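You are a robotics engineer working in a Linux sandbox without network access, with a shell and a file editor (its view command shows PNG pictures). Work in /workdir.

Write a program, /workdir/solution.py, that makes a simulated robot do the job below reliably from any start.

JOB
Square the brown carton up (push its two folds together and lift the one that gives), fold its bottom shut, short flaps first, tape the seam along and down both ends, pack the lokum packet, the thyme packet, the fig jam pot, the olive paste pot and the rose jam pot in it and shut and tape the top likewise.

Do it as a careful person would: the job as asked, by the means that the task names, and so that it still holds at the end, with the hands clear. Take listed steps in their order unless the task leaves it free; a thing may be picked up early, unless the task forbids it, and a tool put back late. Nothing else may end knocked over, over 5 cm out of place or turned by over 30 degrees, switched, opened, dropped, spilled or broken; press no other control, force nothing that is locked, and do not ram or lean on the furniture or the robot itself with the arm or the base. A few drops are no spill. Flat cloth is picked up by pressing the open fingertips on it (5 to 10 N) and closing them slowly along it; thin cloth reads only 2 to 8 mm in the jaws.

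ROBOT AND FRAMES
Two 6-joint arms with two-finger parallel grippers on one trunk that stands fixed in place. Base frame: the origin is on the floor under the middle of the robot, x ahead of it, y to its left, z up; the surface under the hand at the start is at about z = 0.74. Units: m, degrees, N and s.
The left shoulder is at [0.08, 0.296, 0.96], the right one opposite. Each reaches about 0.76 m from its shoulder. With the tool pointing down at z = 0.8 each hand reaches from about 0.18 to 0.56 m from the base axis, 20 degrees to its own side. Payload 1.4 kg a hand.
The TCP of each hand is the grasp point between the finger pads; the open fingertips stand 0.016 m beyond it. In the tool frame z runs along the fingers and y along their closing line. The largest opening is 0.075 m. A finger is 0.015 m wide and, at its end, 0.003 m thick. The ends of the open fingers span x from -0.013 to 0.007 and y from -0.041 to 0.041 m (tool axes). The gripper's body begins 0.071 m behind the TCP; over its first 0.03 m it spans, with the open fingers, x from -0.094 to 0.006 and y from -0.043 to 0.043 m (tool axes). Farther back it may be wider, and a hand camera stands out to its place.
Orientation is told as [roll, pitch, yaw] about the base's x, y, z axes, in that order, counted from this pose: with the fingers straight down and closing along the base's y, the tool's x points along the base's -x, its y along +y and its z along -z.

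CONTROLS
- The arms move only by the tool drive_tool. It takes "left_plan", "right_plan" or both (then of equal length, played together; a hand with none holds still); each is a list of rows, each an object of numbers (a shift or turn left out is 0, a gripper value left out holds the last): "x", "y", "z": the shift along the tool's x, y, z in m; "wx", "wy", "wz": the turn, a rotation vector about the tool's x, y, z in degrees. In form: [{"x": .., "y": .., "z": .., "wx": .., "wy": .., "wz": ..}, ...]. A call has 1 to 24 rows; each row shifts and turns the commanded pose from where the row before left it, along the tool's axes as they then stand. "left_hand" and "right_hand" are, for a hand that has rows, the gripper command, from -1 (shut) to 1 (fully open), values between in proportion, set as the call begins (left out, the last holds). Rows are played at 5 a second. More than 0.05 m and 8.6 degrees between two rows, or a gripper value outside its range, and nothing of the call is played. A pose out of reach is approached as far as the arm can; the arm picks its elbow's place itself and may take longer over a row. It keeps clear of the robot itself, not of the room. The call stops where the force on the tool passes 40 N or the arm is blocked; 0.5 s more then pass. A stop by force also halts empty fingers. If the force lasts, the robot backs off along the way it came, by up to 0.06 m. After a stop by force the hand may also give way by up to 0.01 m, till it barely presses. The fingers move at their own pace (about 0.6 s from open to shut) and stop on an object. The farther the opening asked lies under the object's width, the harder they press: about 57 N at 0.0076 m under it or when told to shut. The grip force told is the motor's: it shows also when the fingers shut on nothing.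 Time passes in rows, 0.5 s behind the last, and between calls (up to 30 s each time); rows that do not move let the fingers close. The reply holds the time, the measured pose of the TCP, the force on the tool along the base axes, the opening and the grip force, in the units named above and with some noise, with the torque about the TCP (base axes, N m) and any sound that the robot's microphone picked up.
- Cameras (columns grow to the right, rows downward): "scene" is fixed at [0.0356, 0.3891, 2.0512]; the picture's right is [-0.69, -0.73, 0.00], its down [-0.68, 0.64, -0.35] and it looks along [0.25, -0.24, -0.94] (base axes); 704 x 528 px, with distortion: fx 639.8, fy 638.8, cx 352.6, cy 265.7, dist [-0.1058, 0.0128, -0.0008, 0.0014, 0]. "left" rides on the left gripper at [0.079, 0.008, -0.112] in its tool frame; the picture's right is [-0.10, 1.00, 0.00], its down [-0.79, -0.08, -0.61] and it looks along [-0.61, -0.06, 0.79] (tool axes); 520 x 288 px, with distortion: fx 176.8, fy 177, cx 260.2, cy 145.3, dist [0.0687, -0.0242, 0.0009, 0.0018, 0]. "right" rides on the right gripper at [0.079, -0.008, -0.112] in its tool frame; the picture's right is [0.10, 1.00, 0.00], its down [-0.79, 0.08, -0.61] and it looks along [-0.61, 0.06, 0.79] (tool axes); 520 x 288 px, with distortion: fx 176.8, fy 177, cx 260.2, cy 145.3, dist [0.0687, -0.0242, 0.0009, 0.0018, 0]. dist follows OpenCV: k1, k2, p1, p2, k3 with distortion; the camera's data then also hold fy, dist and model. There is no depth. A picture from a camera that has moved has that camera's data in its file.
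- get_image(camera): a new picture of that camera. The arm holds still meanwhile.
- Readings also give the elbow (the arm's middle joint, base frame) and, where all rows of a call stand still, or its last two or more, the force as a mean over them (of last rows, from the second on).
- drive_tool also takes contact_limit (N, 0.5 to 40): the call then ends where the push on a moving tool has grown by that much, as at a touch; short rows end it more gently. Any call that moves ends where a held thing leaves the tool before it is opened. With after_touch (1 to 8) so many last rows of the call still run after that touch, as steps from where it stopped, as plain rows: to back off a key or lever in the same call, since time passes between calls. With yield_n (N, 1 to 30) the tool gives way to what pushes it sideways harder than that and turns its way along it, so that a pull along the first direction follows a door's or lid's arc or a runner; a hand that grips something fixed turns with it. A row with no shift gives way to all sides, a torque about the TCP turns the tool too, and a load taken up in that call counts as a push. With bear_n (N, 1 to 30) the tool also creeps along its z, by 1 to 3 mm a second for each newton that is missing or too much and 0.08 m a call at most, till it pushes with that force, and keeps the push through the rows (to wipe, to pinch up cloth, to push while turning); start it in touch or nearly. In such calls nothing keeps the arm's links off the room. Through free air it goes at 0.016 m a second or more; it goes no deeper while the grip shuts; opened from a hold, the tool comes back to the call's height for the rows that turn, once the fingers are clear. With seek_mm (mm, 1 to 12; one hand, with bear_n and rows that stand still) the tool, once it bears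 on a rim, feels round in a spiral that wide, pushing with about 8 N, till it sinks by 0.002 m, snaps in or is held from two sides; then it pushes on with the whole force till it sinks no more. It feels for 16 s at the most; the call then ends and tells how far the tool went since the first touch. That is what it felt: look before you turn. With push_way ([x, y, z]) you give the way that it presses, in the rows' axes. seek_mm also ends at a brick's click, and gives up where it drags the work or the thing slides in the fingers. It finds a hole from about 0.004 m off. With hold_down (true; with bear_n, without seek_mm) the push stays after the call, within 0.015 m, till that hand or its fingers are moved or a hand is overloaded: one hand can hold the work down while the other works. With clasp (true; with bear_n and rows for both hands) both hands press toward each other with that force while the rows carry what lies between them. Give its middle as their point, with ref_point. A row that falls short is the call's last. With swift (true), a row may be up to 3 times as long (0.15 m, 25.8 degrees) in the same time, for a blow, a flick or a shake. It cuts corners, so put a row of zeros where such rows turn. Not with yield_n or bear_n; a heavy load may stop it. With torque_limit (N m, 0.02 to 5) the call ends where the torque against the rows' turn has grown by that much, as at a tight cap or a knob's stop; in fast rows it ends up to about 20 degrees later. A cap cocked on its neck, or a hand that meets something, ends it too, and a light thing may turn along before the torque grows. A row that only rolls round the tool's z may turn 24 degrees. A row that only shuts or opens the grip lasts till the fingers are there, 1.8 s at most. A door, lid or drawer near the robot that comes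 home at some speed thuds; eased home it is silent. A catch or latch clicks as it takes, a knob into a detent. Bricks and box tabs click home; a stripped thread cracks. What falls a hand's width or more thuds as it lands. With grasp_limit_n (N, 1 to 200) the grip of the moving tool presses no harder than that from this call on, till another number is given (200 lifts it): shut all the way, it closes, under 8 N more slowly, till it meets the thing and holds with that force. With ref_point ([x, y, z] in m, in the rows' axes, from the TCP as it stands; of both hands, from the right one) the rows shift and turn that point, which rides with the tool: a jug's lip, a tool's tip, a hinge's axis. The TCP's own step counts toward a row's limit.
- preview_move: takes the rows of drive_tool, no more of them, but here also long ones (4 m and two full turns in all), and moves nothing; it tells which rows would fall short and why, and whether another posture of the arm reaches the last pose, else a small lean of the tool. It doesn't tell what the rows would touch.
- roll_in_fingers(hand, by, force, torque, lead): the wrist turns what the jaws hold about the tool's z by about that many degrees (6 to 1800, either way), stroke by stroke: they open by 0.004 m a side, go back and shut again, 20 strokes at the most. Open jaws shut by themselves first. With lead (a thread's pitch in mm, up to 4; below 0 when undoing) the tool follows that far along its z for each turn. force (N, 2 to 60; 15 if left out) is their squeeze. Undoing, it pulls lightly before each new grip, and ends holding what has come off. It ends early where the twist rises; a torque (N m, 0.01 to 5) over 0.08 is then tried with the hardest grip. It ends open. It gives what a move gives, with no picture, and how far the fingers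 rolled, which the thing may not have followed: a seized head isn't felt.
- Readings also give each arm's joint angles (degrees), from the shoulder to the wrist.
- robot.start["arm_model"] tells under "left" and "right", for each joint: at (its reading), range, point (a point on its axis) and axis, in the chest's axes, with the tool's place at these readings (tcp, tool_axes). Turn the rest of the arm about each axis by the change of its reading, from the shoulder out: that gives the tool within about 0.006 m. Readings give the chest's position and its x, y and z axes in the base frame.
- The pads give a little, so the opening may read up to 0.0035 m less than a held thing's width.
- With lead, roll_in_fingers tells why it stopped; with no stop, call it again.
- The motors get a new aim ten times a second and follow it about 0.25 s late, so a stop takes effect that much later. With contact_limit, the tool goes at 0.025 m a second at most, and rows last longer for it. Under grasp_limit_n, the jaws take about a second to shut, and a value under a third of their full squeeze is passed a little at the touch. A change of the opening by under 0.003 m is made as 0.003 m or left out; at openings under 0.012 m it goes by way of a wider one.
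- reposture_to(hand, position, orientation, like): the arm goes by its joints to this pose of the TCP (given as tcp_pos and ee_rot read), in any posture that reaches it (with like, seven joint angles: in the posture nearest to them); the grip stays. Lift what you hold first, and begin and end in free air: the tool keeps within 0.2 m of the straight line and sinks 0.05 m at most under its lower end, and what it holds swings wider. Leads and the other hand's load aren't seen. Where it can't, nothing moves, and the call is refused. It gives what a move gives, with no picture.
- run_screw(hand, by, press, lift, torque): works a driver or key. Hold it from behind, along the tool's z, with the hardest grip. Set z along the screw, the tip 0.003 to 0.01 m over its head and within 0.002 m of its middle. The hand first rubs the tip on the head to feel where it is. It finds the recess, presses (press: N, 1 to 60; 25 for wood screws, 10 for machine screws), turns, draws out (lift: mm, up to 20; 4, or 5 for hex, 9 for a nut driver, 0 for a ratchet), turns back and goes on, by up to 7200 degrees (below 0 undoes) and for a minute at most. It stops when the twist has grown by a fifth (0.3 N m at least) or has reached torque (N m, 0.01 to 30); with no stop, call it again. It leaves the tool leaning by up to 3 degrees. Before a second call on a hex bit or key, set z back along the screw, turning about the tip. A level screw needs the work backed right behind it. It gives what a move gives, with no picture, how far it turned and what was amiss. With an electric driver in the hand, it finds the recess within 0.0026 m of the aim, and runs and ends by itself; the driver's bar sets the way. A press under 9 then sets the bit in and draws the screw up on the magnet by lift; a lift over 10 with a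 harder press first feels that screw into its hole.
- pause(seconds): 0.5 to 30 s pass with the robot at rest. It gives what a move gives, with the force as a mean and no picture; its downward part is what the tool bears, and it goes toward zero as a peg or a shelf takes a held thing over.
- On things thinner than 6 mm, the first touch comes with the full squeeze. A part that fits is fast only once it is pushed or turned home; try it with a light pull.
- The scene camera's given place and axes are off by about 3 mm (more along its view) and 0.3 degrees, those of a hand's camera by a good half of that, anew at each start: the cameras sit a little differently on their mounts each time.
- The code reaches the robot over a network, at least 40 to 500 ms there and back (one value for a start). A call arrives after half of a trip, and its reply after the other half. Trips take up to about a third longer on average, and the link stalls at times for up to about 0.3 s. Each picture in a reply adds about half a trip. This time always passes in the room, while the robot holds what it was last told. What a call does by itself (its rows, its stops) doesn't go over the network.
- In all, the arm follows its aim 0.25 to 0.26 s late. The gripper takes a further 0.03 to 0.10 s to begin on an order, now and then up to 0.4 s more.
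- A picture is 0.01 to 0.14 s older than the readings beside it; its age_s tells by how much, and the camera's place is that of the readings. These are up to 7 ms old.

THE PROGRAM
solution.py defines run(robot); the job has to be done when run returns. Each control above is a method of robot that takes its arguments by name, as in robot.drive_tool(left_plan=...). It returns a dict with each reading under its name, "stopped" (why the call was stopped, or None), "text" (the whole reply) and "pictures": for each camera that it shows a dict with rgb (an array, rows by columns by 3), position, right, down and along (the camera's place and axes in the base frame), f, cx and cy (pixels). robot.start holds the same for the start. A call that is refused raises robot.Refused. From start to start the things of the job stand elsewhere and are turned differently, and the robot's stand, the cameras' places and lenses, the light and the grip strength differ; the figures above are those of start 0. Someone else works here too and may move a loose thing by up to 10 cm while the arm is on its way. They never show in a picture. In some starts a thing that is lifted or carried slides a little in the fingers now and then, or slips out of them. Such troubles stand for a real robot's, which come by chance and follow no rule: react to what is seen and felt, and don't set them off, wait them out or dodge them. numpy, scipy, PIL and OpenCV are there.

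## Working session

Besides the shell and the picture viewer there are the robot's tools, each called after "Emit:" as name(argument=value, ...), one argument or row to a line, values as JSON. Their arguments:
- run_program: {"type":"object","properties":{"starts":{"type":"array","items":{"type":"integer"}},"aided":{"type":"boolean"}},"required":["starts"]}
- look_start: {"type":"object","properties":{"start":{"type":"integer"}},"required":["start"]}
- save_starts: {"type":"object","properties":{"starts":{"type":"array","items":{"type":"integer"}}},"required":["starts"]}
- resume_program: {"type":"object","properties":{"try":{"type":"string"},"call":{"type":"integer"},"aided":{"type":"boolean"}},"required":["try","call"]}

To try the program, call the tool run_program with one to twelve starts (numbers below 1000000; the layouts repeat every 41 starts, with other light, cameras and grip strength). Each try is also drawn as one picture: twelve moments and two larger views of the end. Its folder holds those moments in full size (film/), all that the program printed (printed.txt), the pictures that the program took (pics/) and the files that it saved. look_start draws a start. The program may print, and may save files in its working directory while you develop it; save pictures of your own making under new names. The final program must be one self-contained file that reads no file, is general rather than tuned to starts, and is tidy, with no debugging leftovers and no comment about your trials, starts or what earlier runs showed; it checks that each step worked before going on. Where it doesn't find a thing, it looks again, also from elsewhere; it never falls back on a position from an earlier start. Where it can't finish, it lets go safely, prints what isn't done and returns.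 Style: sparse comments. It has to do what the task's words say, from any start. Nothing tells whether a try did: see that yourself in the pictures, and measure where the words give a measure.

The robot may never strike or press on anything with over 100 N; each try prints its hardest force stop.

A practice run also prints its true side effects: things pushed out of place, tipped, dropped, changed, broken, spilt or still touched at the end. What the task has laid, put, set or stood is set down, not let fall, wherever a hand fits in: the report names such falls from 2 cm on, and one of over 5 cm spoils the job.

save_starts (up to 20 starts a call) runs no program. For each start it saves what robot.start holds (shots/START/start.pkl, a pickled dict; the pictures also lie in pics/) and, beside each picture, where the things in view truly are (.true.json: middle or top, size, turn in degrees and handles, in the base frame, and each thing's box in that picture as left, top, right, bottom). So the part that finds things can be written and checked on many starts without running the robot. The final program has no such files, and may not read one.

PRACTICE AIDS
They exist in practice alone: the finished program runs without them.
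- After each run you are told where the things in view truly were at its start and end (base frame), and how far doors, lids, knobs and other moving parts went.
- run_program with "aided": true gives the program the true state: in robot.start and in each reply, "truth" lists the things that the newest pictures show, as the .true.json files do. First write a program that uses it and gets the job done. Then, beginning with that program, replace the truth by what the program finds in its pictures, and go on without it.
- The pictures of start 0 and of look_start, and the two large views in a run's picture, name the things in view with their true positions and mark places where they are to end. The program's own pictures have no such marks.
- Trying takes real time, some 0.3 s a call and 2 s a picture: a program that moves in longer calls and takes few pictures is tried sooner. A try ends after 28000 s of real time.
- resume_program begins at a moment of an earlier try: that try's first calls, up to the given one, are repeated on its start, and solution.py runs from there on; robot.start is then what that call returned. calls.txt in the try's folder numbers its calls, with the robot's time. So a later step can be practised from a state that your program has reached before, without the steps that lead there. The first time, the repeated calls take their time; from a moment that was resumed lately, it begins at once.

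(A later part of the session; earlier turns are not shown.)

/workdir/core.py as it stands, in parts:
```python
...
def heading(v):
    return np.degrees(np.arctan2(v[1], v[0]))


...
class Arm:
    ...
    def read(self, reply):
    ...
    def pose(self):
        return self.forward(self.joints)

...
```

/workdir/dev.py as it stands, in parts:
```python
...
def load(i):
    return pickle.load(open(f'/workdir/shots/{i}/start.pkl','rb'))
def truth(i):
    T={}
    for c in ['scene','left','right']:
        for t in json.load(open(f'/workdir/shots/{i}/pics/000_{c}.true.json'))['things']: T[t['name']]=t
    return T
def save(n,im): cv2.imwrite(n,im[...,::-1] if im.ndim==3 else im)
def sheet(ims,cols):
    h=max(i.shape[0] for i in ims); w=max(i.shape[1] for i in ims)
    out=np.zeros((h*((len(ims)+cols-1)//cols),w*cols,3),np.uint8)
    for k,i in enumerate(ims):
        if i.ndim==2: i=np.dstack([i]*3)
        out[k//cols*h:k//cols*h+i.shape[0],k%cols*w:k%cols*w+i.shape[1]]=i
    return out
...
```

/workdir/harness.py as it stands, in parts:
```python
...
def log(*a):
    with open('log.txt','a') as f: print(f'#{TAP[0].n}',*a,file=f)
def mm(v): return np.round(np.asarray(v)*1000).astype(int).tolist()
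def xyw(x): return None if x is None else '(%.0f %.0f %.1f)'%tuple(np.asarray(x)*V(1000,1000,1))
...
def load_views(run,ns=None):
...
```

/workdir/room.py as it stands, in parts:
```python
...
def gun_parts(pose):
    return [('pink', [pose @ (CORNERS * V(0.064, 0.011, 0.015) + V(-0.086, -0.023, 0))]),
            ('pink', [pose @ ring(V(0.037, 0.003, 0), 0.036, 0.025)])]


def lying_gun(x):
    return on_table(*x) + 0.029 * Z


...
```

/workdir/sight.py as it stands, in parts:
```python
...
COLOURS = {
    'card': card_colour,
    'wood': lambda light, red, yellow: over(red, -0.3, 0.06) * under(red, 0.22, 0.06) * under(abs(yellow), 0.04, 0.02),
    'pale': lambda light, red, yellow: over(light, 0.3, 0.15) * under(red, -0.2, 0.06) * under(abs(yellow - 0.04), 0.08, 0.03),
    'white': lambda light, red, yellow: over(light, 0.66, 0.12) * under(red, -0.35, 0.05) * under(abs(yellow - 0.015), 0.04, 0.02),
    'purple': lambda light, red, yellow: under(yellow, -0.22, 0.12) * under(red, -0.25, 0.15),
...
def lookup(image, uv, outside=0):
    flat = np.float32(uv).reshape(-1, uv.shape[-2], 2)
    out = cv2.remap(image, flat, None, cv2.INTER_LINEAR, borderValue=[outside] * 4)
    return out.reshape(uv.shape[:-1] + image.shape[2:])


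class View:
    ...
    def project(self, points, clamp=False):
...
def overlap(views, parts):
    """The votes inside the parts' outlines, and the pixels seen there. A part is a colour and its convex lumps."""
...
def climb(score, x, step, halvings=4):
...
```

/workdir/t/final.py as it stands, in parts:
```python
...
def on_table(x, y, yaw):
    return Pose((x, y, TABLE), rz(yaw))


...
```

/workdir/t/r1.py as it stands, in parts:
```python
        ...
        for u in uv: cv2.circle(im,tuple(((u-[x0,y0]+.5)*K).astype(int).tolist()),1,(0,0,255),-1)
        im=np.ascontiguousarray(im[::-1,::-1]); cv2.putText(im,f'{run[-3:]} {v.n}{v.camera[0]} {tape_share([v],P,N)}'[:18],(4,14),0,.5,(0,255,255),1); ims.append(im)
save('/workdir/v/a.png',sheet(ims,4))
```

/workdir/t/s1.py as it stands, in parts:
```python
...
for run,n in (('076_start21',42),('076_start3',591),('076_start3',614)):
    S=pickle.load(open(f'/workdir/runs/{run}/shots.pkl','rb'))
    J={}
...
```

View /workdir/v/a.png

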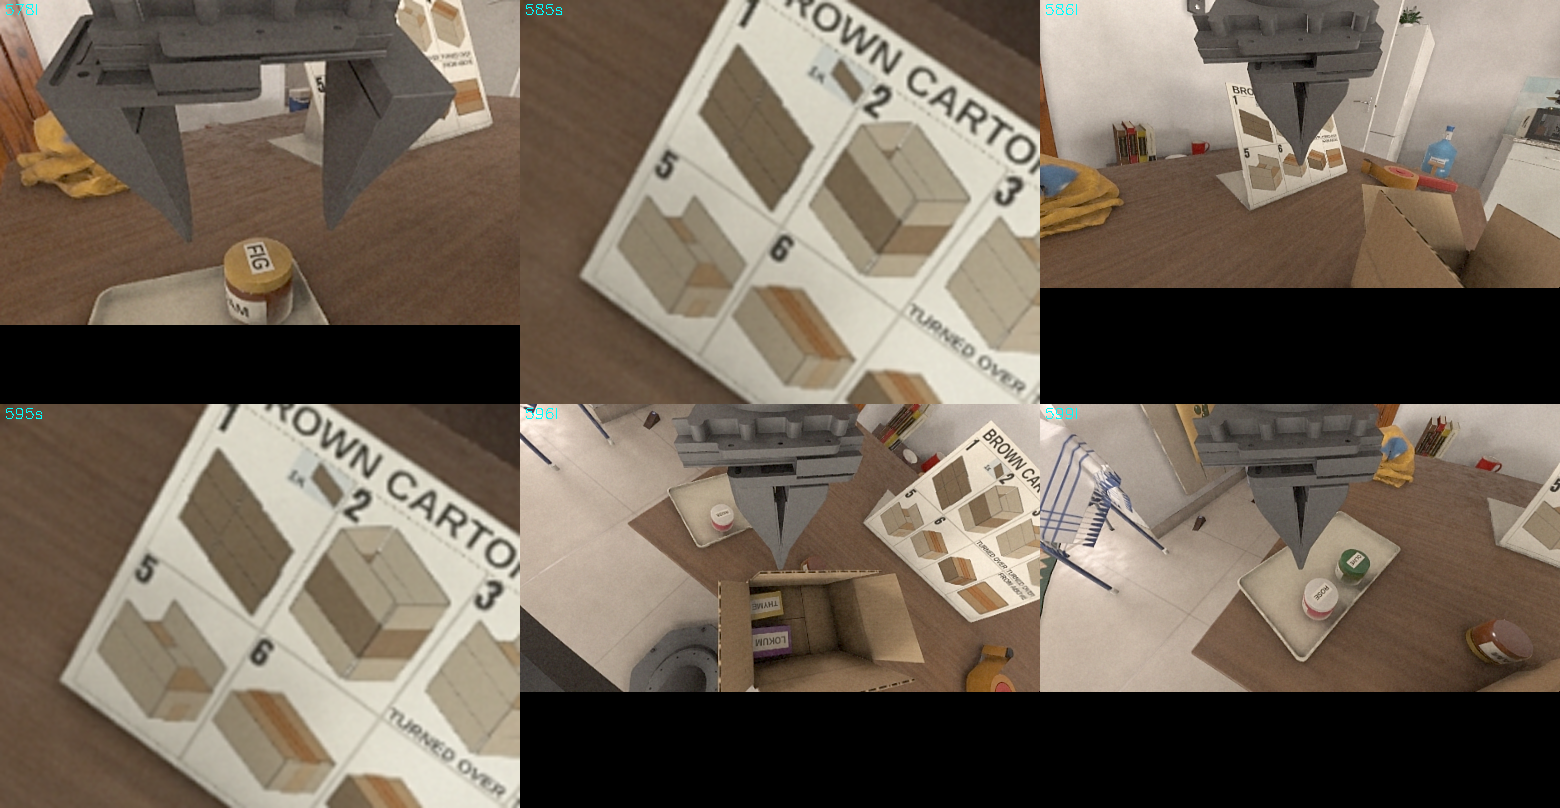

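```bash
cd /workdir && cat > t/g1.py <<'E'
import sys; sys.path.insert(0,'/workdir')
from harness import *
from dev import save,sheet
ims=[]
def crop(v,p,r=.05,size=190):
    uv=v.project(np.array([p]))[0]; k=r*v.f[0]/np.linalg.norm(p-v.pose.p)
    if not (5<uv[0]<v.rgb.shape[1]-5 and 5<uv[1]<v.rgb.shape[0]-5): return
    im=cv2.getRectSubPix(v.rgb,(int(2*k),int(2*k)),tuple(map(float,uv)))
    if v.camera!='scene': im=im[::-1,::-1]
    im=cv2.resize(np.ascontiguousarray(im),(size,size),interpolation=cv2.INTER_CUBIC); im=(255*(im/255.)**.75).astype(np.uint8); cv2.putText(im,f'{v.n}{v.camera[0]}',(4,14),0,.5,(0,255,255),1); ims.append(im)
for v in load_views('077_start3',[585,595,598,599,603,604,616,617,619,620,631,635,645,649]):
    if v.camera!='right': crop(v,V(.502,.002,.761))
ims=ims[:8]
for run in ('077_start5','077_start11'):
    S=pickle.load(open(f'/workdir/runs/{run}/shots.pkl','rb'))
    for name in GOODS:
        c=[(np.linalg.norm(s['pose'].p-s['truth'][name]['centre']),s['n'],V(*s['truth'][name]['centre'])) for s in S if s['camera']=='left' and name in s['truth'] and 'centre' in s['truth'][name] and s['truth'][name]['centre'][1]>.05 and s['truth'][name]['centre'][2]<.78]
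        c.sort(key=lambda e:e[0])
        for d,n,p in (c[0],c[len(c)//2])[:1+(name!='x')]:
            crop(load_views(run,[n])[0],p)
save('/workdir/v/a.png',sheet(ims[:24],8))
E
python t/g1.py
```

```text
(no output)
```

View /workdir/v/a.png

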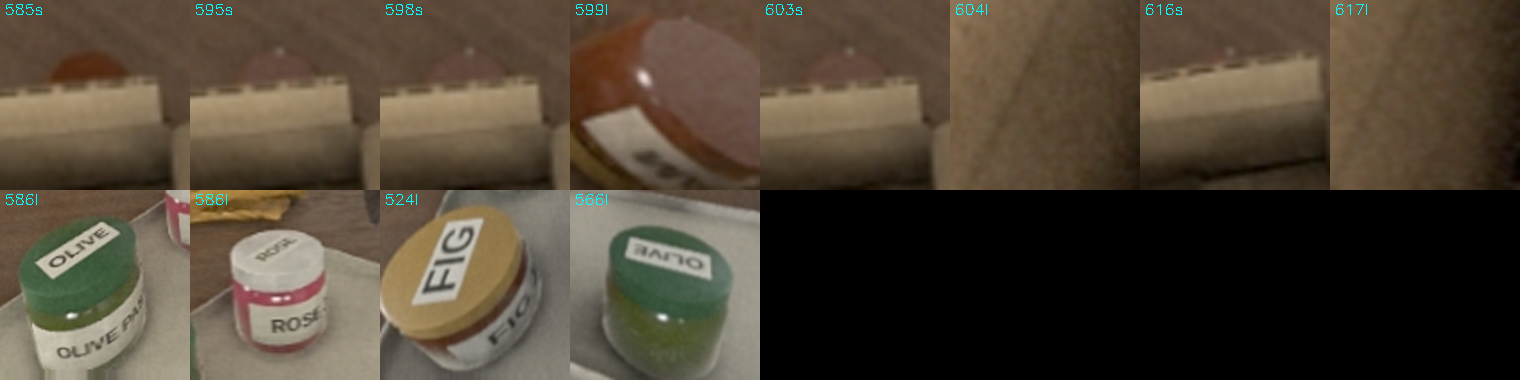

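```bash
cd /workdir && grep -n -A16 '== 6' runs/077_start9/log.txt | cut -c1-150; echo; for r in 076_start9 077_start8 077_start5; do echo $r; grep -E 'note gun' runs/$r/log.txt | cut -c1-140 | head -12; done
```

```text
198:#449 == 6 t=862 cpu=55 real=1279 rss=501
199-#454 see take_flap s(368 -61 57.3) 93 1,0,2,1 err [9, -1] [-0. -1.]  
200-#454 opt take_flap [0, -30, -1]
201-#466 see shift s(360 -48 41.6) 93 -1,0,1,1 err [9, -1] [ 0. -0.]  
202-#469 see splay s(360 -48 41.6) 93 -1,0,1,1 err [8, 0] [0. 1.]  
203-#472 see splay s(360 -48 41.6) 93 -1,0,1,1 err [9, -3] [-0. -1.]  
204-#474 swp -10 l[0,-3,-1][0,1,0] r[5,0,-2][0,-1,0] gap (95, 29, 28)
205-#475 swp -25 l[1,-9,1][0,3,-1] r[5,4,-2][-1,-3,0] gap (116, 29, 28)
206-#476 swp -25 l[1,1,0][0,4,0] r[3,1,-2][-1,-3,1] gap (120, 29, 28)
207-#477 swp -40 l[1,11,2][0,4,-1] r[-1,1,-1][-2,-3,0] gap (131, 29, 28)
208-#478 swp -55 l[0,25,-6][-1,2,-3] r[-9,-17,-5][-2,-3,0] gap (133, 29, 28)
209-#479 swp -55 l[-2,6,-8][0,0,-1] r[-5,-11,-4][-1,0,1] gap (119, 29, 28)
210-#480 swp -55 l[-2,0,-5][0,0,2] r[0,-1,-3][-1,1,3] gap (114, 29, 28)
211-#481 swp -70 l[-2,-6,5][0,-1,3] r[1,9,-1][-1,2,3] gap (115, 29, 28)
212-#482 swp -70 l[0,-4,3][0,-1,1] r[0,5,-1][-2,1,3] gap (118, 29, 28)
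213-#487 see splay s(397 -93 39.3) 93 -1,-14,1,-18 err [8, 0] [-0.  1.]  
214-#491 loc thyme (514 255 27.0) err (12 0 0.0)  

076_start9
#335 note gun wall 7.0 -115.0 roller [1, -115, 113] off [0, 12, 0] o(418 -84 55.3) 87 88,90,90,90
#347 note gun top roller [2, -56, 186] off [1, 12, -2] o(418 -83 55.2) 87 90,90,90,90
#357 note gun end roller [1, 78, 184] off [1, 9, -5] o(417 -83 55.2) 87 90,90,90,90
#368 note gun down roller [-1, 112, 119] off [-1, 12, -5] o(417 -86 55.4) 87 90,90,90,90
#428 note gun wall 7.0 -113.8 roller [1, -114, 111] off [-5, 12, -2] o(431 -97 58.4) 87 90,90,90,90
#440 note gun top roller [3, -56, 188] off [-4, 12, -5] o(431 -97 58.4) 87 90,90,90,90
#450 note gun end roller [-2, 75, 187] off [-4, 6, -7] o(432 -97 58.4) 87 90,90,90,90
#463 note gun down roller [6, 19, 178] off [-8, 6, -3] o(508 -149 65.7) 87 90,90,90,90
077_start8
#316 note gun wall 7.0 -114.5 roller [1, -115, 116] off [7, 4, 2] o(395 -73 47.0) 87 89,90,90,90
#330 note gun top roller [1, -55, 185] off [7, 5, -1] o(395 -72 46.9) 87 90,90,90,90
#343 note gun end roller [1, 80, 183] off [8, 3, -3] o(395 -72 47.2) 87 90,90,90,90
#354 note gun down roller [0, 112, 119] off [6, 5, -4] o(394 -75 47.3) 87 90,90,90,90
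#430 note gun wall 7.0 -112.7 roller [1, -113, 112] off [1, 4, 1] o(394 -75 47.1) 87 90,90,90,90
#444 note gun top roller [2, -54, 184] off [2, 5, -1] o(395 -75 47.2) 87 90,90,90,90
#457 note gun end roller [0, 78, 184] off [3, 2, -4] o(395 -74 47.2) 87 90,90,90,90
#469 note gun down roller [0, 113, 118] off [2, 4, -2] o(396 -76 48.1) 87 90,90,90,90
#845 note gun wall 7.0 -112.8 roller [0, -113, 45] off [3, 4, 1] s(389 -64 41.1) 93 90,90,90,92
#859 note gun top roller [4, -59, 121] off [3, 4, -6] s(389 -64 41.1) 93 90,90,90,92
#872 note gun end roller [-1, 79, 117] off [4, -2, -7] s(389 -64 41.1) 93 90,90,90,92
#884 note gun down roller [1, 117, 54] off [2, 0, -7] s(389 -65 41.0) 93 90,90,90,92
077_start5
#342 note gun wall 7.0 -115.4 roller [0, -115, 110] off [-2, 3, 0] o(439 -82 51.3) 87 89,90,90,90
#356 note gun top roller [3, -57, 184] off [0, 4, -1] o(440 -81 51.2) 87 90,90,90,90
#369 note gun end roller [-1, 78, 183] off [0, 1, -3] o(439 -82 51.1) 87 90,90,90,90
#380 note gun down roller [0, 104, 117] off [-2, 5, -2] o(443 -88 52.4) 87 90,90,90,90
#753 note gun wall 7.0 -115.3 roller [-1, -115, 41] off [0, 4, 2] s(415 -79 46.1) 93 88,90,90,90
#767 note gun top roller [1, -57, 115] off [1, 4, 0] s(416 -79 46.0) 93 90,90,90,90
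#780 note gun end roller [0, 78, 114] off [1, 2, -2] s(415 -79 46.1) 93 90,90,90,90
#791 note gun down roller [0, 111, 49] off [-1, 5, -3] s(416 -79 46.0) 93 90,90,90,90
```

```bash
cd /workdir && grep -E 'loc tape' runs/077_start12/log.txt | cut -c1-100 | head -12; cat > t/g2.py <<'E'
import sys; sys.path.insert(0,'/workdir')
from harness import *
run=sys.argv[1]
for l in open(sorted(glob.glob(f'/workdir/runs/{run}*'))[0]+'/log.txt'):
    m=re.match(r'#(\d+) loc tape +\((\S+) (\S+) (\S+)\) err \((\S+) (\S+) (\S+)\)',l)
    if m and int(m[1])>70:
        n=int(m[1]); t=V(float(m[2])/1e3,float(m[3])/1e3,float(m[4])); vs=load_views(run,[n-1,n])
        sc=lambda x:overlap(vs,gun_parts(lying_gun(x)))[0]
        f=t+V(float(m[5])/1e3,float(m[6])/1e3,float(m[7])); c=climb(sc,t,(.004,.004,2))
        print(n,'old',xyw(f-t),round(sc(f)),'true',round(sc(t)),'climbed',xyw(c[0]-t),round(c[1]))
E
python t/g2.py 077_start12 | head -12
```

```text
#58 loc tape  (611 -584 11.0) err (-0 5 0.5)  
#295 loc tape  (611 -584 11.0) err (-90 -14 1.4) BAD 
#298 loc tape  (611 -584 11.0) err (-4 5 1.0)  
#301 loc tape  (611 -584 11.0) err (-94 -13 2.5) BAD 
#304 loc tape  (611 -584 11.0) err (-1 7 1.0)  
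#320 loc tape  (611 -584 11.0) err (-70 -9 1.5) BAD 
#323 loc tape  (611 -584 11.0) err (-1 8 1.0)  
#326 loc tape  (611 -584 11.0) err (-88 -13 1.8) BAD 
#329 loc tape  (611 -584 11.0) err (-4 7 0.9)  
#345 loc tape  (611 -584 11.0) err (-89 -13 1.5) BAD 
#348 loc tape  (611 -584 11.0) err (-5 7 1.0)  
#351 loc tape  (611 -584 11.0) err (-67 -9 1.0) BAD 
295 old (-90 -14 1.4) -115 true 1752 climbed (-1 4 0.2) 2573
298 old (-4 5 1.0) 1452 true 1009 climbed (-2 4 0.5) 1449
301 old (-94 -13 2.5) -524 true 1203 climbed (-2 4 0.0) 2294
304 old (-1 7 1.0) 1341 true 844 climbed (-0 5 0.2) 1334
320 old (-70 -9 1.5) 453 true 1693 climbed (-2 4 0.2) 2661
323 old (-1 8 1.0) 1226 true 691 climbed (0 6 0.0) 1214
326 old (-88 -13 1.8) 354 true 1844 climbed (-4 3 0.2) 2731
329 old (-4 7 0.9) 965 true 562 climbed (-4 5 0.1) 966
345 old (-89 -13 1.5) -250 true 1524 climbed (-2 4 0.2) 2362
348 old (-5 7 1.0) 961 true 493 climbed (-5 7 1.0) 961
351 old (-67 -9 1.0) -180 true 1804 climbed (-1 3 0.0) 2433
354 old (-2 7 1.0) 1240 true 698 climbed (-1 5 0.2) 1228
```

```bash
cd /workdir && cat > t/g3.py <<'E'
import sys; sys.path.insert(0,'/workdir')
from harness import *
first=True
for d in sorted(glob.glob('/workdir/runs/07[5-7]_*')):
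    if not os.path.exists(d+'/shots.pkl'): continue
    S={}
    for s in pickle.load(open(d+'/shots.pkl','rb')): S.setdefault(s['n'],s)
    L=open(d+'/log.txt').read().split('\n'); out=[]
    for i,l in enumerate(L):
        m=re.match(r'#(\d+) note gun (top|end) .*roller \[(.*?)\] off \[(.*?)\] (\w)\((\S+) (\S+) (\S+)\)',l)
        if m:
            n=int(m[1]); t=S[n]['truth'].get('red tape gun') or S[n-1]['truth'].get('red tape gun')
            if not t: continue
            if first: print(t); first=False
            F=on_table(float(m[6])/1e3,float(m[7])/1e3,float(m[8])).inv()
            out.append(f"{m[5]} {m[2]} c{mm(F@V(*t['centre']))} z{m[3].split(',')[2]}")
            if m[2]=='end':
                rips=sum(x.split('heard:')[1].count('rip') for x in L[max(0,i-28):i] if 'heard:' in x)
                print(d[-11:],n,*out,'rips',rips); out=[]
E
python t/g3.py
```

```text
{'name': 'red tape gun', 'centre': [0.48, -0.121, 1.075], 'size': [0.307, 0.125, 0.058], 'yaw': -36.0, 'tilt': 90, 'foot_top_z': [0.911, 1.24], 'handles': [[0.446, -0.096, 1.161]], 'n': 349}
/075_start0 359 o top c[-3, -68, 335] z 184 o end c[4, 181, 299] z 183 rips 10
/075_start0 452 o top c[-2, -67, 335] z 187 o end c[2, 174, 299] z 185 rips 10
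/075_start0 940 s top c[-5, -64, 266] z 116 s end c[-2, 179, 229] z 114 rips 11
/075_start0 1076 s top c[-6, -65, 266] z 115 s end c[-2, 179, 229] z 114 rips 12
075_start14 393 o top c[2, -64, 335] z 182 o end c[5, 174, 299] z 180 rips 9
075_start14 486 o top c[3, -67, 335] z 182 o end c[1, 174, 299] z 181 rips 9
075_start14 865 s top c[2, -65, 266] z 114 s end c[3, 176, 230] z 112 rips 12
/075_start2 394 o top c[-1, -57, 335] z 184 o end c[-1, 180, 298] z 183 rips 9
/075_start2 483 o top c[0, -66, 336] z 188 o end c[-2, 174, 299] z 186 rips 9
/075_start2 585 o top c[3, -67, 336] z 187 o end c[3, 177, 300] z 184 rips 6
/075_start2 678 o top c[-4, -62, 336] z 187 o end c[-6, 174, 298] z 185 rips 11
/075_start6 332 o top c[-7, -65, 335] z 184 o end c[1, 179, 298] z 183 rips 9
/075_start6 423 o top c[-6, -64, 335] z 185 o end c[-1, 179, 299] z 183 rips 10
/075_start6 515 o top c[-6, -61, 335] z 184 o end c[-4, 177, 300] z 183 rips 9
/075_start6 901 s top c[-17, -103, 252] z 104 s end c[-13, -92, 166] z 45 rips 1
/075_start6 1017 s top c[-3, -64, 267] z 115 s end c[-1, 181, 231] z 114 rips 12
/075_start6 1105 s top c[-5, -65, 266] z 116 s end c[3, 186, 235] z 116 rips 13
/075_start6 1220 s top c[-10, -64, 266] z 115 s end c[-4, 176, 229] z 115 rips 13
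/075_start8 342 o top c[-4, -64, 335] z 185 o end c[-2, 179, 299] z 185 rips 11
/075_start8 441 o top c[-5, -63, 335] z 186 o end c[-1, 178, 298] z 186 rips 9
076_start17 391 o top c[5, -72, 335] z 183 o end c[1, 177, 296] z 183 rips 6
076_start17 785 s top c[6, -74, 266] z 114 s end c[1, 176, 228] z 113 rips 7
/076_start2 372 o top c[5, -74, 334] z 182 o end c[4, 180, 298] z 182 rips 7
/076_start2 459 o top c[1, -74, 335] z 188 o end c[-2, 172, 298] z 185 rips 8
/076_start2 894 s top c[0, -72, 265] z 116 s end c[2, 178, 232] z 114 rips 8
/076_start2 981 s top c[3, -70, 266] z 116 s end c[0, 175, 229] z 114 rips 8
/076_start3 391 o top c[-4, -73, 335] z 186 o end c[-7, 175, 297] z 183 rips 7
/076_start3 477 o top c[-3, -73, 335] z 188 o end c[-8, 177, 297] z 184 rips 7
/076_start8 346 o top c[0, -73, 335] z 185 o end c[-3, 176, 299] z 185 rips 6
/076_start8 751 s top c[-1, -73, 266] z 116 s end c[-7, 177, 229] z 116 rips 7
/076_start8 839 s top c[-3, -73, 266] z 118 s end c[-7, 173, 229] z 117 rips 7
/076_start8 924 s top c[1, -73, 266] z 117 s end c[-7, 176, 229] z 116 rips 7
/076_start8 1010 s top c[2, -71, 266] z 117 s end c[-4, 174, 228] z 116 rips 8
/076_start9 357 o top c[2, -75, 335] z 186 o end c[5, 177, 298] z 184 rips 4
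/076_start9 450 o top c[-2, -75, 335] z 188 o end c[1, 173, 296] z 187 rips 6
077_start11 365 o top c[-3, -73, 334] z 185 o end c[-5, 177, 300] z 184 rips 6
077_start11 766 s top c[2, -76, 265] z 117 s end c[1, 175, 230] z 114 rips 7
077_start15 363 o top c[-2, -76, 335] z 185 o end c[-2, 176, 299] z 183 rips 6
077_start15 780 s top c[1, -75, 266] z 115 s end c[-2, 178, 230] z 113 rips 8
077_start21 359 o top c[4, -74, 334] z 185 o end c[8, 178, 298] z 183 rips 7
077_start21 750 s top c[3, -73, 266] z 117 s end c[2, 183, 229] z 115 rips 7
/077_start3 405 o top c[-3, -76, 336] z 191 o end c[-4, 172, 296] z 186 rips 6
/077_start5 369 o top c[1, -76, 334] z 184 o end c[-4, 178, 298] z 183 rips 6
/077_start5 780 s top c[2, -75, 266] z 115 s end c[-3, 179, 229] z 114 rips 7
/077_start8 343 o top c[5, -74, 335] z 185 o end c[3, 177, 300] z 183 rips 4
/077_start8 457 o top c[1, -74, 335] z 184 o end c[-6, 176, 298] z 184 rips 6
/077_start8 872 s top c[3, -77, 266] z 121 s end c[-5, 173, 229] z 117 rips 7
/077_start9 361 o top c[2, -77, 335] z 186 o end c[2, 177, 298] z 185 rips 7
/077_start9 826 s top c[5, -71, 266] z 117 s end c[4, 180, 229] z 115 rips 7
```

```bash
cd /workdir && for a in "077_start8 318 356" "077_start8 432 459" "076_start9 337 370"; do set -- $a; echo "-- $1"; awk -v a=$2 -v b=$3 '{n=substr($1,2)+0} n>=a && n<=b' runs/$1/log.txt | grep -v '  w r' | sed 's/  */ /g' | cut -c1-110 | grep -v -E 'spy.*right' | tail -n +3; done
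```

```text
-- 077_start8
#319 roll [-115, 154] [-1, -113, 152] [0, 3] [5. 0.] 0
#320 TXT heard: rip
#320 roll [-115, 159] [0, -114, 157] [0, 4] [5. 0.] 1
#325 roll [-91, 187] [-1, -76, 189] [-9, -1] [1. 0.] 0
#326 TXT heard: rip
#326 roll [-86, 183] [-5, -72, 185] [-17, -1] [ 2. -5.5] 1
#327 TXT heard: rip
#327 roll [-72, 184] [1, -64, 185] [-19, -1] [ 2. -7.] 1
#328 roll [-54, 186] [1, -55, 185] [-19, -1] [ 2. -7.5] 0
#330 note gun top roller [1, -55, 185] off [7, 5, -1] o(395 -72 46.9) 87 90,90,90,90
#332 spy 384 left o(396 -72 47.0) 87 90,90,90,90 tip [0, 71, 197]
#334 spy 385 left o(396 -72 47.0) 87 90,90,90,90 tip [122, 71, 234]
#335 TXT heard: rip
#335 roll [-20, 185] [2, -29, 184] [-13, -1] [ 1.5 -8. ] 1
#336 TXT heard: rip
#336 roll [20, 184] [5, 16, 184] [-11, -1] [ 1.5 -8. ] 1
#337 roll [55, 184] [4, 55, 184] [-11, -1] [ 1.5 -7.5] 0
#338 TXT heard: snap
#338 roll [80, 184] [1, 79, 183] [-11, -1] [ 1.5 -6.5] 0
#340 spy 388 left o(395 -72 47.2) 87 90,90,90,90 tip [1, -27, 181]
#343 note gun end roller [1, 80, 183] off [8, 3, -3] o(395 -72 47.2) 87 90,90,90,90
#344 roll [86, 183] [0, 86, 184] [-10, -1] [ 1.5 -4.8] 0
#345 roll [94, 183] [0, 95, 184] [-11, -1] [ 1.5 -4.8] 0
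#346 roll [102, 183] [2, 117, 163] [-16, -1] [ 1.5 -4.8] 0
#347 roll [123, 159] [3, 131, 144] [-18, 8] [ 1.7 -1.9] 0
#348 roll [118, 153] [0, 113, 151] [-18, 10] [-2.5 -1.5] 0
#349 roll [118, 151] [0, 112, 152] [-18, 9] [-5.5 -0.6] 0
#350 roll [112, 141] [2, 112, 139] [-17, 11] [-6. -2.5] 0
#351 roll [112, 129] [1, 111, 130] [-17, 11] [-6. -2.5] 0
#352 roll [112, 117] [0, 112, 119] [-17, 9] [-6. -2.5] 0
#354 note gun down roller [0, 112, 119] off [6, 5, -4] o(394 -75 47.3) 87 90,90,90,90
#355 TXT right hand out of reach, approached as far as the arm can: row 5 (row 5: the arm would meet the other
#355 roll [112, 117] [3, 112, 122] [-16, 7] [-4. 0.] 0
#356 TXT right hand out of reach, approached as far as the arm can: row 1 (row 1: the arm would meet the other
#356 roll [112, 117] [3, 112, 122] [-15, 4] [-4. 0.] 0
-- 077_start8
#433 roll [-113, 154] [-2, -113, 152] [0, 6] [5. 0.] 0
#434 TXT heard: rip
#434 roll [-113, 159] [-1, -112, 158] [0, 7] [5. 0.] 1
#439 roll [-89, 187] [-1, -77, 185] [-8, 2] [1. 0.] 0
#440 TXT heard: rip
#440 roll [-84, 183] [-1, -75, 185] [-13, 2] [ 2. -5.5] 1
#441 roll [-70, 184] [0, -67, 184] [-15, 2] [ 2. -7.] 0
#442 TXT heard: rip
#442 roll [-52, 186] [2, -54, 184] [-14, 2] [ 2. -7.5] 1
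#444 note gun top roller [2, -54, 184] off [2, 5, -1] o(395 -75 47.2) 87 90,90,90,90
#446 spy 384 left o(395 -75 47.2) 87 90,90,90,90 tip [4, 74, 196]
#448 spy 385 left o(395 -75 47.2) 87 90,90,90,90 tip [122, 71, 234]
#449 TXT heard: rip
#449 roll [-20, 185] [2, -25, 185] [-11, 2] [ 1.5 -8. ] 1
#450 TXT heard: rip
#450 roll [20, 185] [5, 18, 185] [-9, 2] [ 1.5 -8. ] 1
#451 TXT heard: rip
#451 roll [55, 185] [2, 53, 184] [-8, 2] [ 1.5 -7.5] 1
#452 TXT heard: rip
#452 roll [80, 184] [0, 77, 184] [-6, 2] [ 1.5 -6.5] 1
#454 spy 388 left o(395 -74 47.2) 87 90,90,90,90 tip [2, -27, 182]
#457 note gun end roller [0, 78, 184] off [3, 2, -4] o(395 -74 47.2) 87 90,90,90,90
#458 roll [86, 184] [-1, 84, 184] [-5, 2] [ 1.5 -4.8] 0
#459 TXT heard: rip
#459 roll [94, 184] [0, 94, 184] [-5, 2] [ 1.5 -4.8] 1
-- 076_start9
#338 roll [-115, 154] [-1, -114, 152] [0, 5] [5. 0.] 0
#339 TXT heard: rip
#339 roll [-115, 159] [-1, -115, 158] [0, 5] [5. 0.] 1
#342 roll [-92, 187] [1, -76, 189] [-9, -1] [1. 0.] 0
#343 TXT heard: rip
#343 roll [-87, 183] [-1, -72, 185] [-18, -1] [ 2. -5.5] 1
#344 roll [-73, 184] [0, -67, 185] [-20, -1] [ 2. -6.] 0
#345 TXT heard: rip
#345 roll [-55, 186] [2, -56, 186] [-19, -1] [ 2. -6.] 1
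#347 note gun top roller [2, -56, 186] off [1, 12, -2] o(418 -83 55.2) 87 90,90,90,90
#350 TXT heard: rip
#350 roll [-20, 186] [1, -24, 185] [-16, -1] [ 1.5 -6. ] 1
#351 TXT heard: rip
#351 roll [20, 185] [2, 15, 186] [-13, -1] [ 1.5 -6. ] 1
#352 roll [55, 186] [3, 53, 185] [-12, -1] [ 1.5 -6. ] 0
#353 roll [80, 185] [1, 77, 185] [-10, -1] [ 1.5 -6. ] 0
#357 note gun end roller [1, 78, 184] off [1, 9, -5] o(417 -83 55.2) 87 90,90,90,90
#358 roll [86, 184] [0, 86, 184] [-10, -1] [ 1.5 -4.8] 0
#359 roll [94, 184] [0, 92, 184] [-9, -1] [ 1.5 -4.8] 0
#360 TXT heard: snap
#360 roll [102, 184] [1, 117, 162] [-17, -1] [ 1.5 -4.8] 0
#361 roll [122, 160] [3, 126, 144] [-17, 9] [ 1.6 -1.9] 0
#362 roll [117, 154] [0, 114, 155] [-17, 9] [-2.5 -1.5] 0
#363 roll [117, 152] [-1, 113, 156] [-17, 7] [-5.5 -0.6] 0
#364 roll [113, 142] [1, 112, 137] [-17, 10] [-6. -2.5] 0
#365 roll [113, 130] [0, 112, 129] [-17, 11] [-6. -2.5] 0
#366 roll [113, 118] [-1, 112, 119] [-17, 11] [-6. -2.5] 0
#368 note gun down roller [-1, 112, 119] off [-1, 12, -5] o(417 -86 55.4) 87 90,90,90,90
#369 roll [112, 118] [2, 111, 126] [-17, 6] [-4. 0.] 0
#370 roll [112, 118] [5, 110, 130] [-15, -1] [-4. 0.] 0
```

```bash
cd /workdir && cat > t/g4.py <<'E'
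import sys; sys.path.insert(0,'/workdir')
from harness import *
for name in ('fig jam pot','olive paste pot','rose jam pot'):
  print(name)
  for run in ('077_start5','077_start11','077_start15','077_start21','076_start17','077_start9'):
    S=pickle.load(open(f'/workdir/runs/{run}/shots.pkl','rb'))
    c=[(np.linalg.norm(s['pose'].p-s['truth'][name]['centre']),s['n'],V(*s['truth'][name]['centre'])) for s in S if s['n']>60 and s['camera']=='left' and name in s['truth'] and 'centre' in s['truth'][name] and s['truth'][name]['centre'][1]>.05 and s['truth'][name]['centre'][2]<.78]
    c.sort(key=lambda e:e[0]); T=[];Ld=[]
    for d,n,p in c[:4]:
        v=load_views(run,[n])[0]; a=heading(v.pose.p-p)
        P=np.array([[p+rz(a+b)@V(.0215,0,z) for b in range(-40,41,10) for z in (-.008,-.002,.003)]]); uv=v.project(P)
        T.append((lookup(v.tone,uv)-v.wood['left'])[0][lookup(v.free,uv)[0]>.9])
    T=np.vstack(T); pale=COLOURS['pale'](*T.T)>.5
    print('  ',run[-7:],len(T),pale.sum(),np.percentile(T[~pale],[20,50,80],axis=0).T.round(2).tolist())
v=load_views('077_start3',[599])[0]; uv=v.project(np.array([[V(.502+x,.002+y,.783) for x in(-.01,0,.01) for y in (-.01,0,.01)]])); print((lookup(v.tone,uv)-v.wood['left'])[0].mean(0))
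E
python t/g4.py; sed -n 1,45p eyes.py | grep -n -A14 'def learn_wood'; grep -n -A14 'def learn_wood' eyes.py
```

```text
fig jam pot
   _start5 81 50 [[-0.14, 0.03, 0.25], [-0.27, -0.1, 0.6], [-0.02, 0.0, 0.04]]
   start11 54 21 [[-0.4, -0.31, 0.15], [-0.01, 0.54, 0.69], [-0.04, -0.0, 0.07]]
   start15 54 0 [[-0.36, -0.06, 0.2], [0.08, 0.38, 0.66], [-0.05, -0.01, 0.09]]
40:    def learn_wood(self, views):
41-        points = GRID[70:150:2, 100:350:2] + TABLE * Z
42-        for camera in self.wood:
43-            tone = np.vstack([lookup(view.tone, view.project(points)).reshape(-1, 3) for view in views if view.camera == camera])
44-            tone = tone[(abs(tone[:, 1] - 0.55) < 0.17) & (abs(tone[:, 2] + 0.02) < 0.06) & (tone[:, 0] > 3.3)]
45-            for width in (0.04, 0.03):
40:    def learn_wood(self, views):
41-        points = GRID[70:150:2, 100:350:2] + TABLE * Z
42-        for camera in self.wood:
43-            tone = np.vstack([lookup(view.tone, view.project(points)).reshape(-1, 3) for view in views if view.camera == camera])
44-            tone = tone[(abs(tone[:, 1] - 0.55) < 0.17) & (abs(tone[:, 2] + 0.02) < 0.06) & (tone[:, 0] > 3.3)]
45-            for width in (0.04, 0.03):
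46-                if len(tone) > 50:
47-                    self.wood[camera] = np.median(tone[abs(tone[:, 2] - self.wood[camera][2]) < width], axis=0)
48-        for view in views:
49-            view.kept.clear()
50-
51-    def set_errors(self, x, views):
52-        self.rig.left.calibrate(x[:17])
53-        self.rig.right.calibrate(x[17:34])
54-        self.scene_errors = x[34:40]Traceback (most recent call last):
  File "/workdir/t/g4.py", line 14, in <module>
    print('  ',run[-7:],len(T),pale.sum(),np.percentile(T[~pale],[20,50,80],axis=0).T.round(2).tolist())
                                          ~~~~~~~~~~~~~^^^^^^^^^^^^^^^^^^^^^^^^^^^^
    return _quantile_unchecked(
        a, q, axis, out, overwrite_input, method, keepdims, weights)
    return _ureduce(a,
                    func=_quantile_ureduce_func,
    ...<5 lines>...
                    overwrite_input=overwrite_input,
                    method=method)
    r = func(a, **kwargs)
    result = _quantile(arr,
                       quantiles=q,
    ...<2 lines>...
                       out=out,
                       weights=wgt)
    slices_having_nans = np.isnan(arr[-1, ...])
                                  ~~~^^^^^^^^^
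IndexError: index -1 is out of bounds for axis 0 with size 0
```

```bash
cd /workdir && cat > t/g4.py <<'E'
import sys; sys.path.insert(0,'/workdir')
from harness import *
from dev import save,sheet
ims=[]
for name in ('fig jam pot','olive paste pot','rose jam pot'):
  for run in ('077_start5','077_start11','077_start15','076_start17','077_start9'):
    S=pickle.load(open(f'/workdir/runs/{run}/shots.pkl','rb'))
    c=[(np.linalg.norm(s['pose'].p-s['truth'][name]['centre']),s['n'],V(*s['truth'][name]['centre'])) for s in S if s['n']>60 and s['camera']=='left' and name in s['truth'] and 'centre' in s['truth'][name] and s['truth'][name]['centre'][1]>.05 and s['truth'][name]['centre'][2]<.78]
    c.sort(key=lambda e:e[0]); T=[]
    for d,n,p in c[:3]:
        v=load_views(run,[n])[0]; a=heading(v.pose.p-p)
        P=np.array([[p+rz(a+b)@V(.0215,0,z) for b in range(-50,51,10) for z in (-.014,-.008,-.002,.003,.007)]]); uv=v.project(P)
        T.append((lookup(v.tone,uv)-v.wood['left'])[0][lookup(v.free,uv)[0]>.9])
    T=np.vstack(T); k=(abs(T[:,1]+.35)>.2)|(abs(T[:,2])>.09)
    if k.sum()>5: print(name[:4],run[-7:],len(T),k.sum(),np.percentile(T[k],[20,50,80],axis=0).T.round(2).tolist())
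v=load_views('077_start3',[599])[0]; uv=v.project(np.array([[V(.502+x,.002+y,.783) for x in(-.01,0,.01) for y in (-.01,0,.01)]])); print((lookup(v.tone,uv)-v.wood['left'])[0].round(2).tolist())
print([t for k,t in v.truth.items() if 'fig' in k or 'lokum' in k])
E
python t/g4.py; sed -n 1,40p eyes.py
```

```text
fig  _start5 110 39 [[-0.18, -0.04, 0.36], [0.21, 0.47, 0.7], [-0.04, 0.01, 0.16]]
fig  start11 110 62 [[-0.39, -0.22, 0.05], [0.15, 0.43, 0.63], [-0.05, -0.02, 0.16]]
fig  start15 55 52 [[-0.06, 0.2, 0.48], [0.1, 0.3, 0.43], [-0.06, 0.04, 0.15]]
fig  start17 107 13 [[-0.02, 0.24, 0.38], [-0.11, -0.05, 0.19], [-0.09, -0.05, -0.01]]
fig  _start9 162 12 [[-0.31, -0.13, 0.12], [0.18, 0.3, 0.32], [-0.03, 0.07, 0.17]]
oliv _start5 113 52 [[-0.14, -0.02, 0.24], [-0.26, -0.09, -0.02], [0.21, 0.31, 0.37]]
oliv start11 125 112 [[-0.29, -0.18, -0.05], [-0.29, -0.08, 0.09], [0.29, 0.37, 0.47]]
oliv start17 110 24 [[-0.14, -0.04, 0.21], [-0.28, -0.21, -0.13], [0.12, 0.2, 0.3]]
rose _start5 110 38 [[0.13, 0.19, 0.31], [-0.1, 0.06, 0.16], [-0.5, -0.36, -0.17]]
rose start15 55 33 [[-0.02, 0.19, 0.32], [-0.12, 0.14, 0.18], [-0.57, -0.44, -0.23]]
[[-0.029999999329447746, -0.14000000059604645, -0.05000000074505806], [-0.05000000074505806, -0.09000000357627869, -0.05999999865889549], [0.019999999552965164, -0.15000000596046448, -0.07000000029802322], [0.05000000074505806, -0.18000000715255737, -0.05000000074505806], [0.019999999552965164, -0.15000000596046448, -0.07999999821186066], [0.03999999910593033, -0.15000000596046448, -0.07999999821186066], [-0.07000000029802322, -0.05999999865889549, -0.05000000074505806], [0.09000000357627869, -0.1899999976158142, -0.07000000029802322], [0.09000000357627869, -0.1599999964237213, -0.07000000029802322]]
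[{'name': 'lokum packet', 'centre': [0.321, -0.006, 0.762], 'size': [0.08, 0.046, 0.03], 'yaw': 130.0, 'tilt': 0, 'foot_top_z': [0.747, 0.777], 'n': 599}, {'name': 'fig jam pot', 'centre': [0.502, 0.002, 0.761], 'size': [0.046, 0.046, 0.043], 'yaw': 120.0, 'tilt': 180, 'foot_top_z': [0.74, 0.783], 'n': 599}]
from sight import *

# ---------------------------------------------------------------- the cameras, and finding the arms' errors

SCENE_SPREAD = V(0.3, 0.3, 0.3, 0.003, 0.003, 0.004)


def given_pose(picture):
    R = np.column_stack([picture['right'], picture['down'], picture['along']])
    return Pose(picture['position'], Rotation.from_matrix(R).as_matrix())


class Eyes:
    def __init__(self, rig):
        self.rig = rig
        pictures = rig.robot.start['pictures']
        self.mounts = {hand: arm.said.inv() @ given_pose(pictures[hand]) for hand, arm in rig.arms.items()}
        self.scene, self.scene_errors = given_pose(pictures['scene']), np.zeros(6)
        self.wood = {camera: V(4.1, 0.55, -0.02) for camera in pictures}

    def mount(self, hand):
        errors = self.rig.arms[hand].errors
        return self.mounts[hand] @ Pose(errors[14:], turn(errors[11:14]))

    def place(self, camera, joints):
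        if camera == 'scene':
            return self.scene @ Pose(self.scene_errors[3:], turn(self.scene_errors[:3]))
        arm = self.rig.arms[camera]
        return arm.forward(joints + arm.errors[:6]) @ self.mount(camera)

    def view(self, camera, picture=None):
        picture = picture or self.rig.robot.get_image(camera=camera)['pictures'][camera]
        arms = self.rig.arms
        joints = None if camera == 'scene' else arms[camera].joints - arms[camera].errors[:6]
        balls = np.vstack([arm_balls(arm, arm.joints, hand_balls(arm.width)) for arm in arms.values()])
        view = View(camera, picture, self.place(camera, joints), balls, self.wood)
        view.joints = joints
        return view

    def learn_wood(self, views):
```

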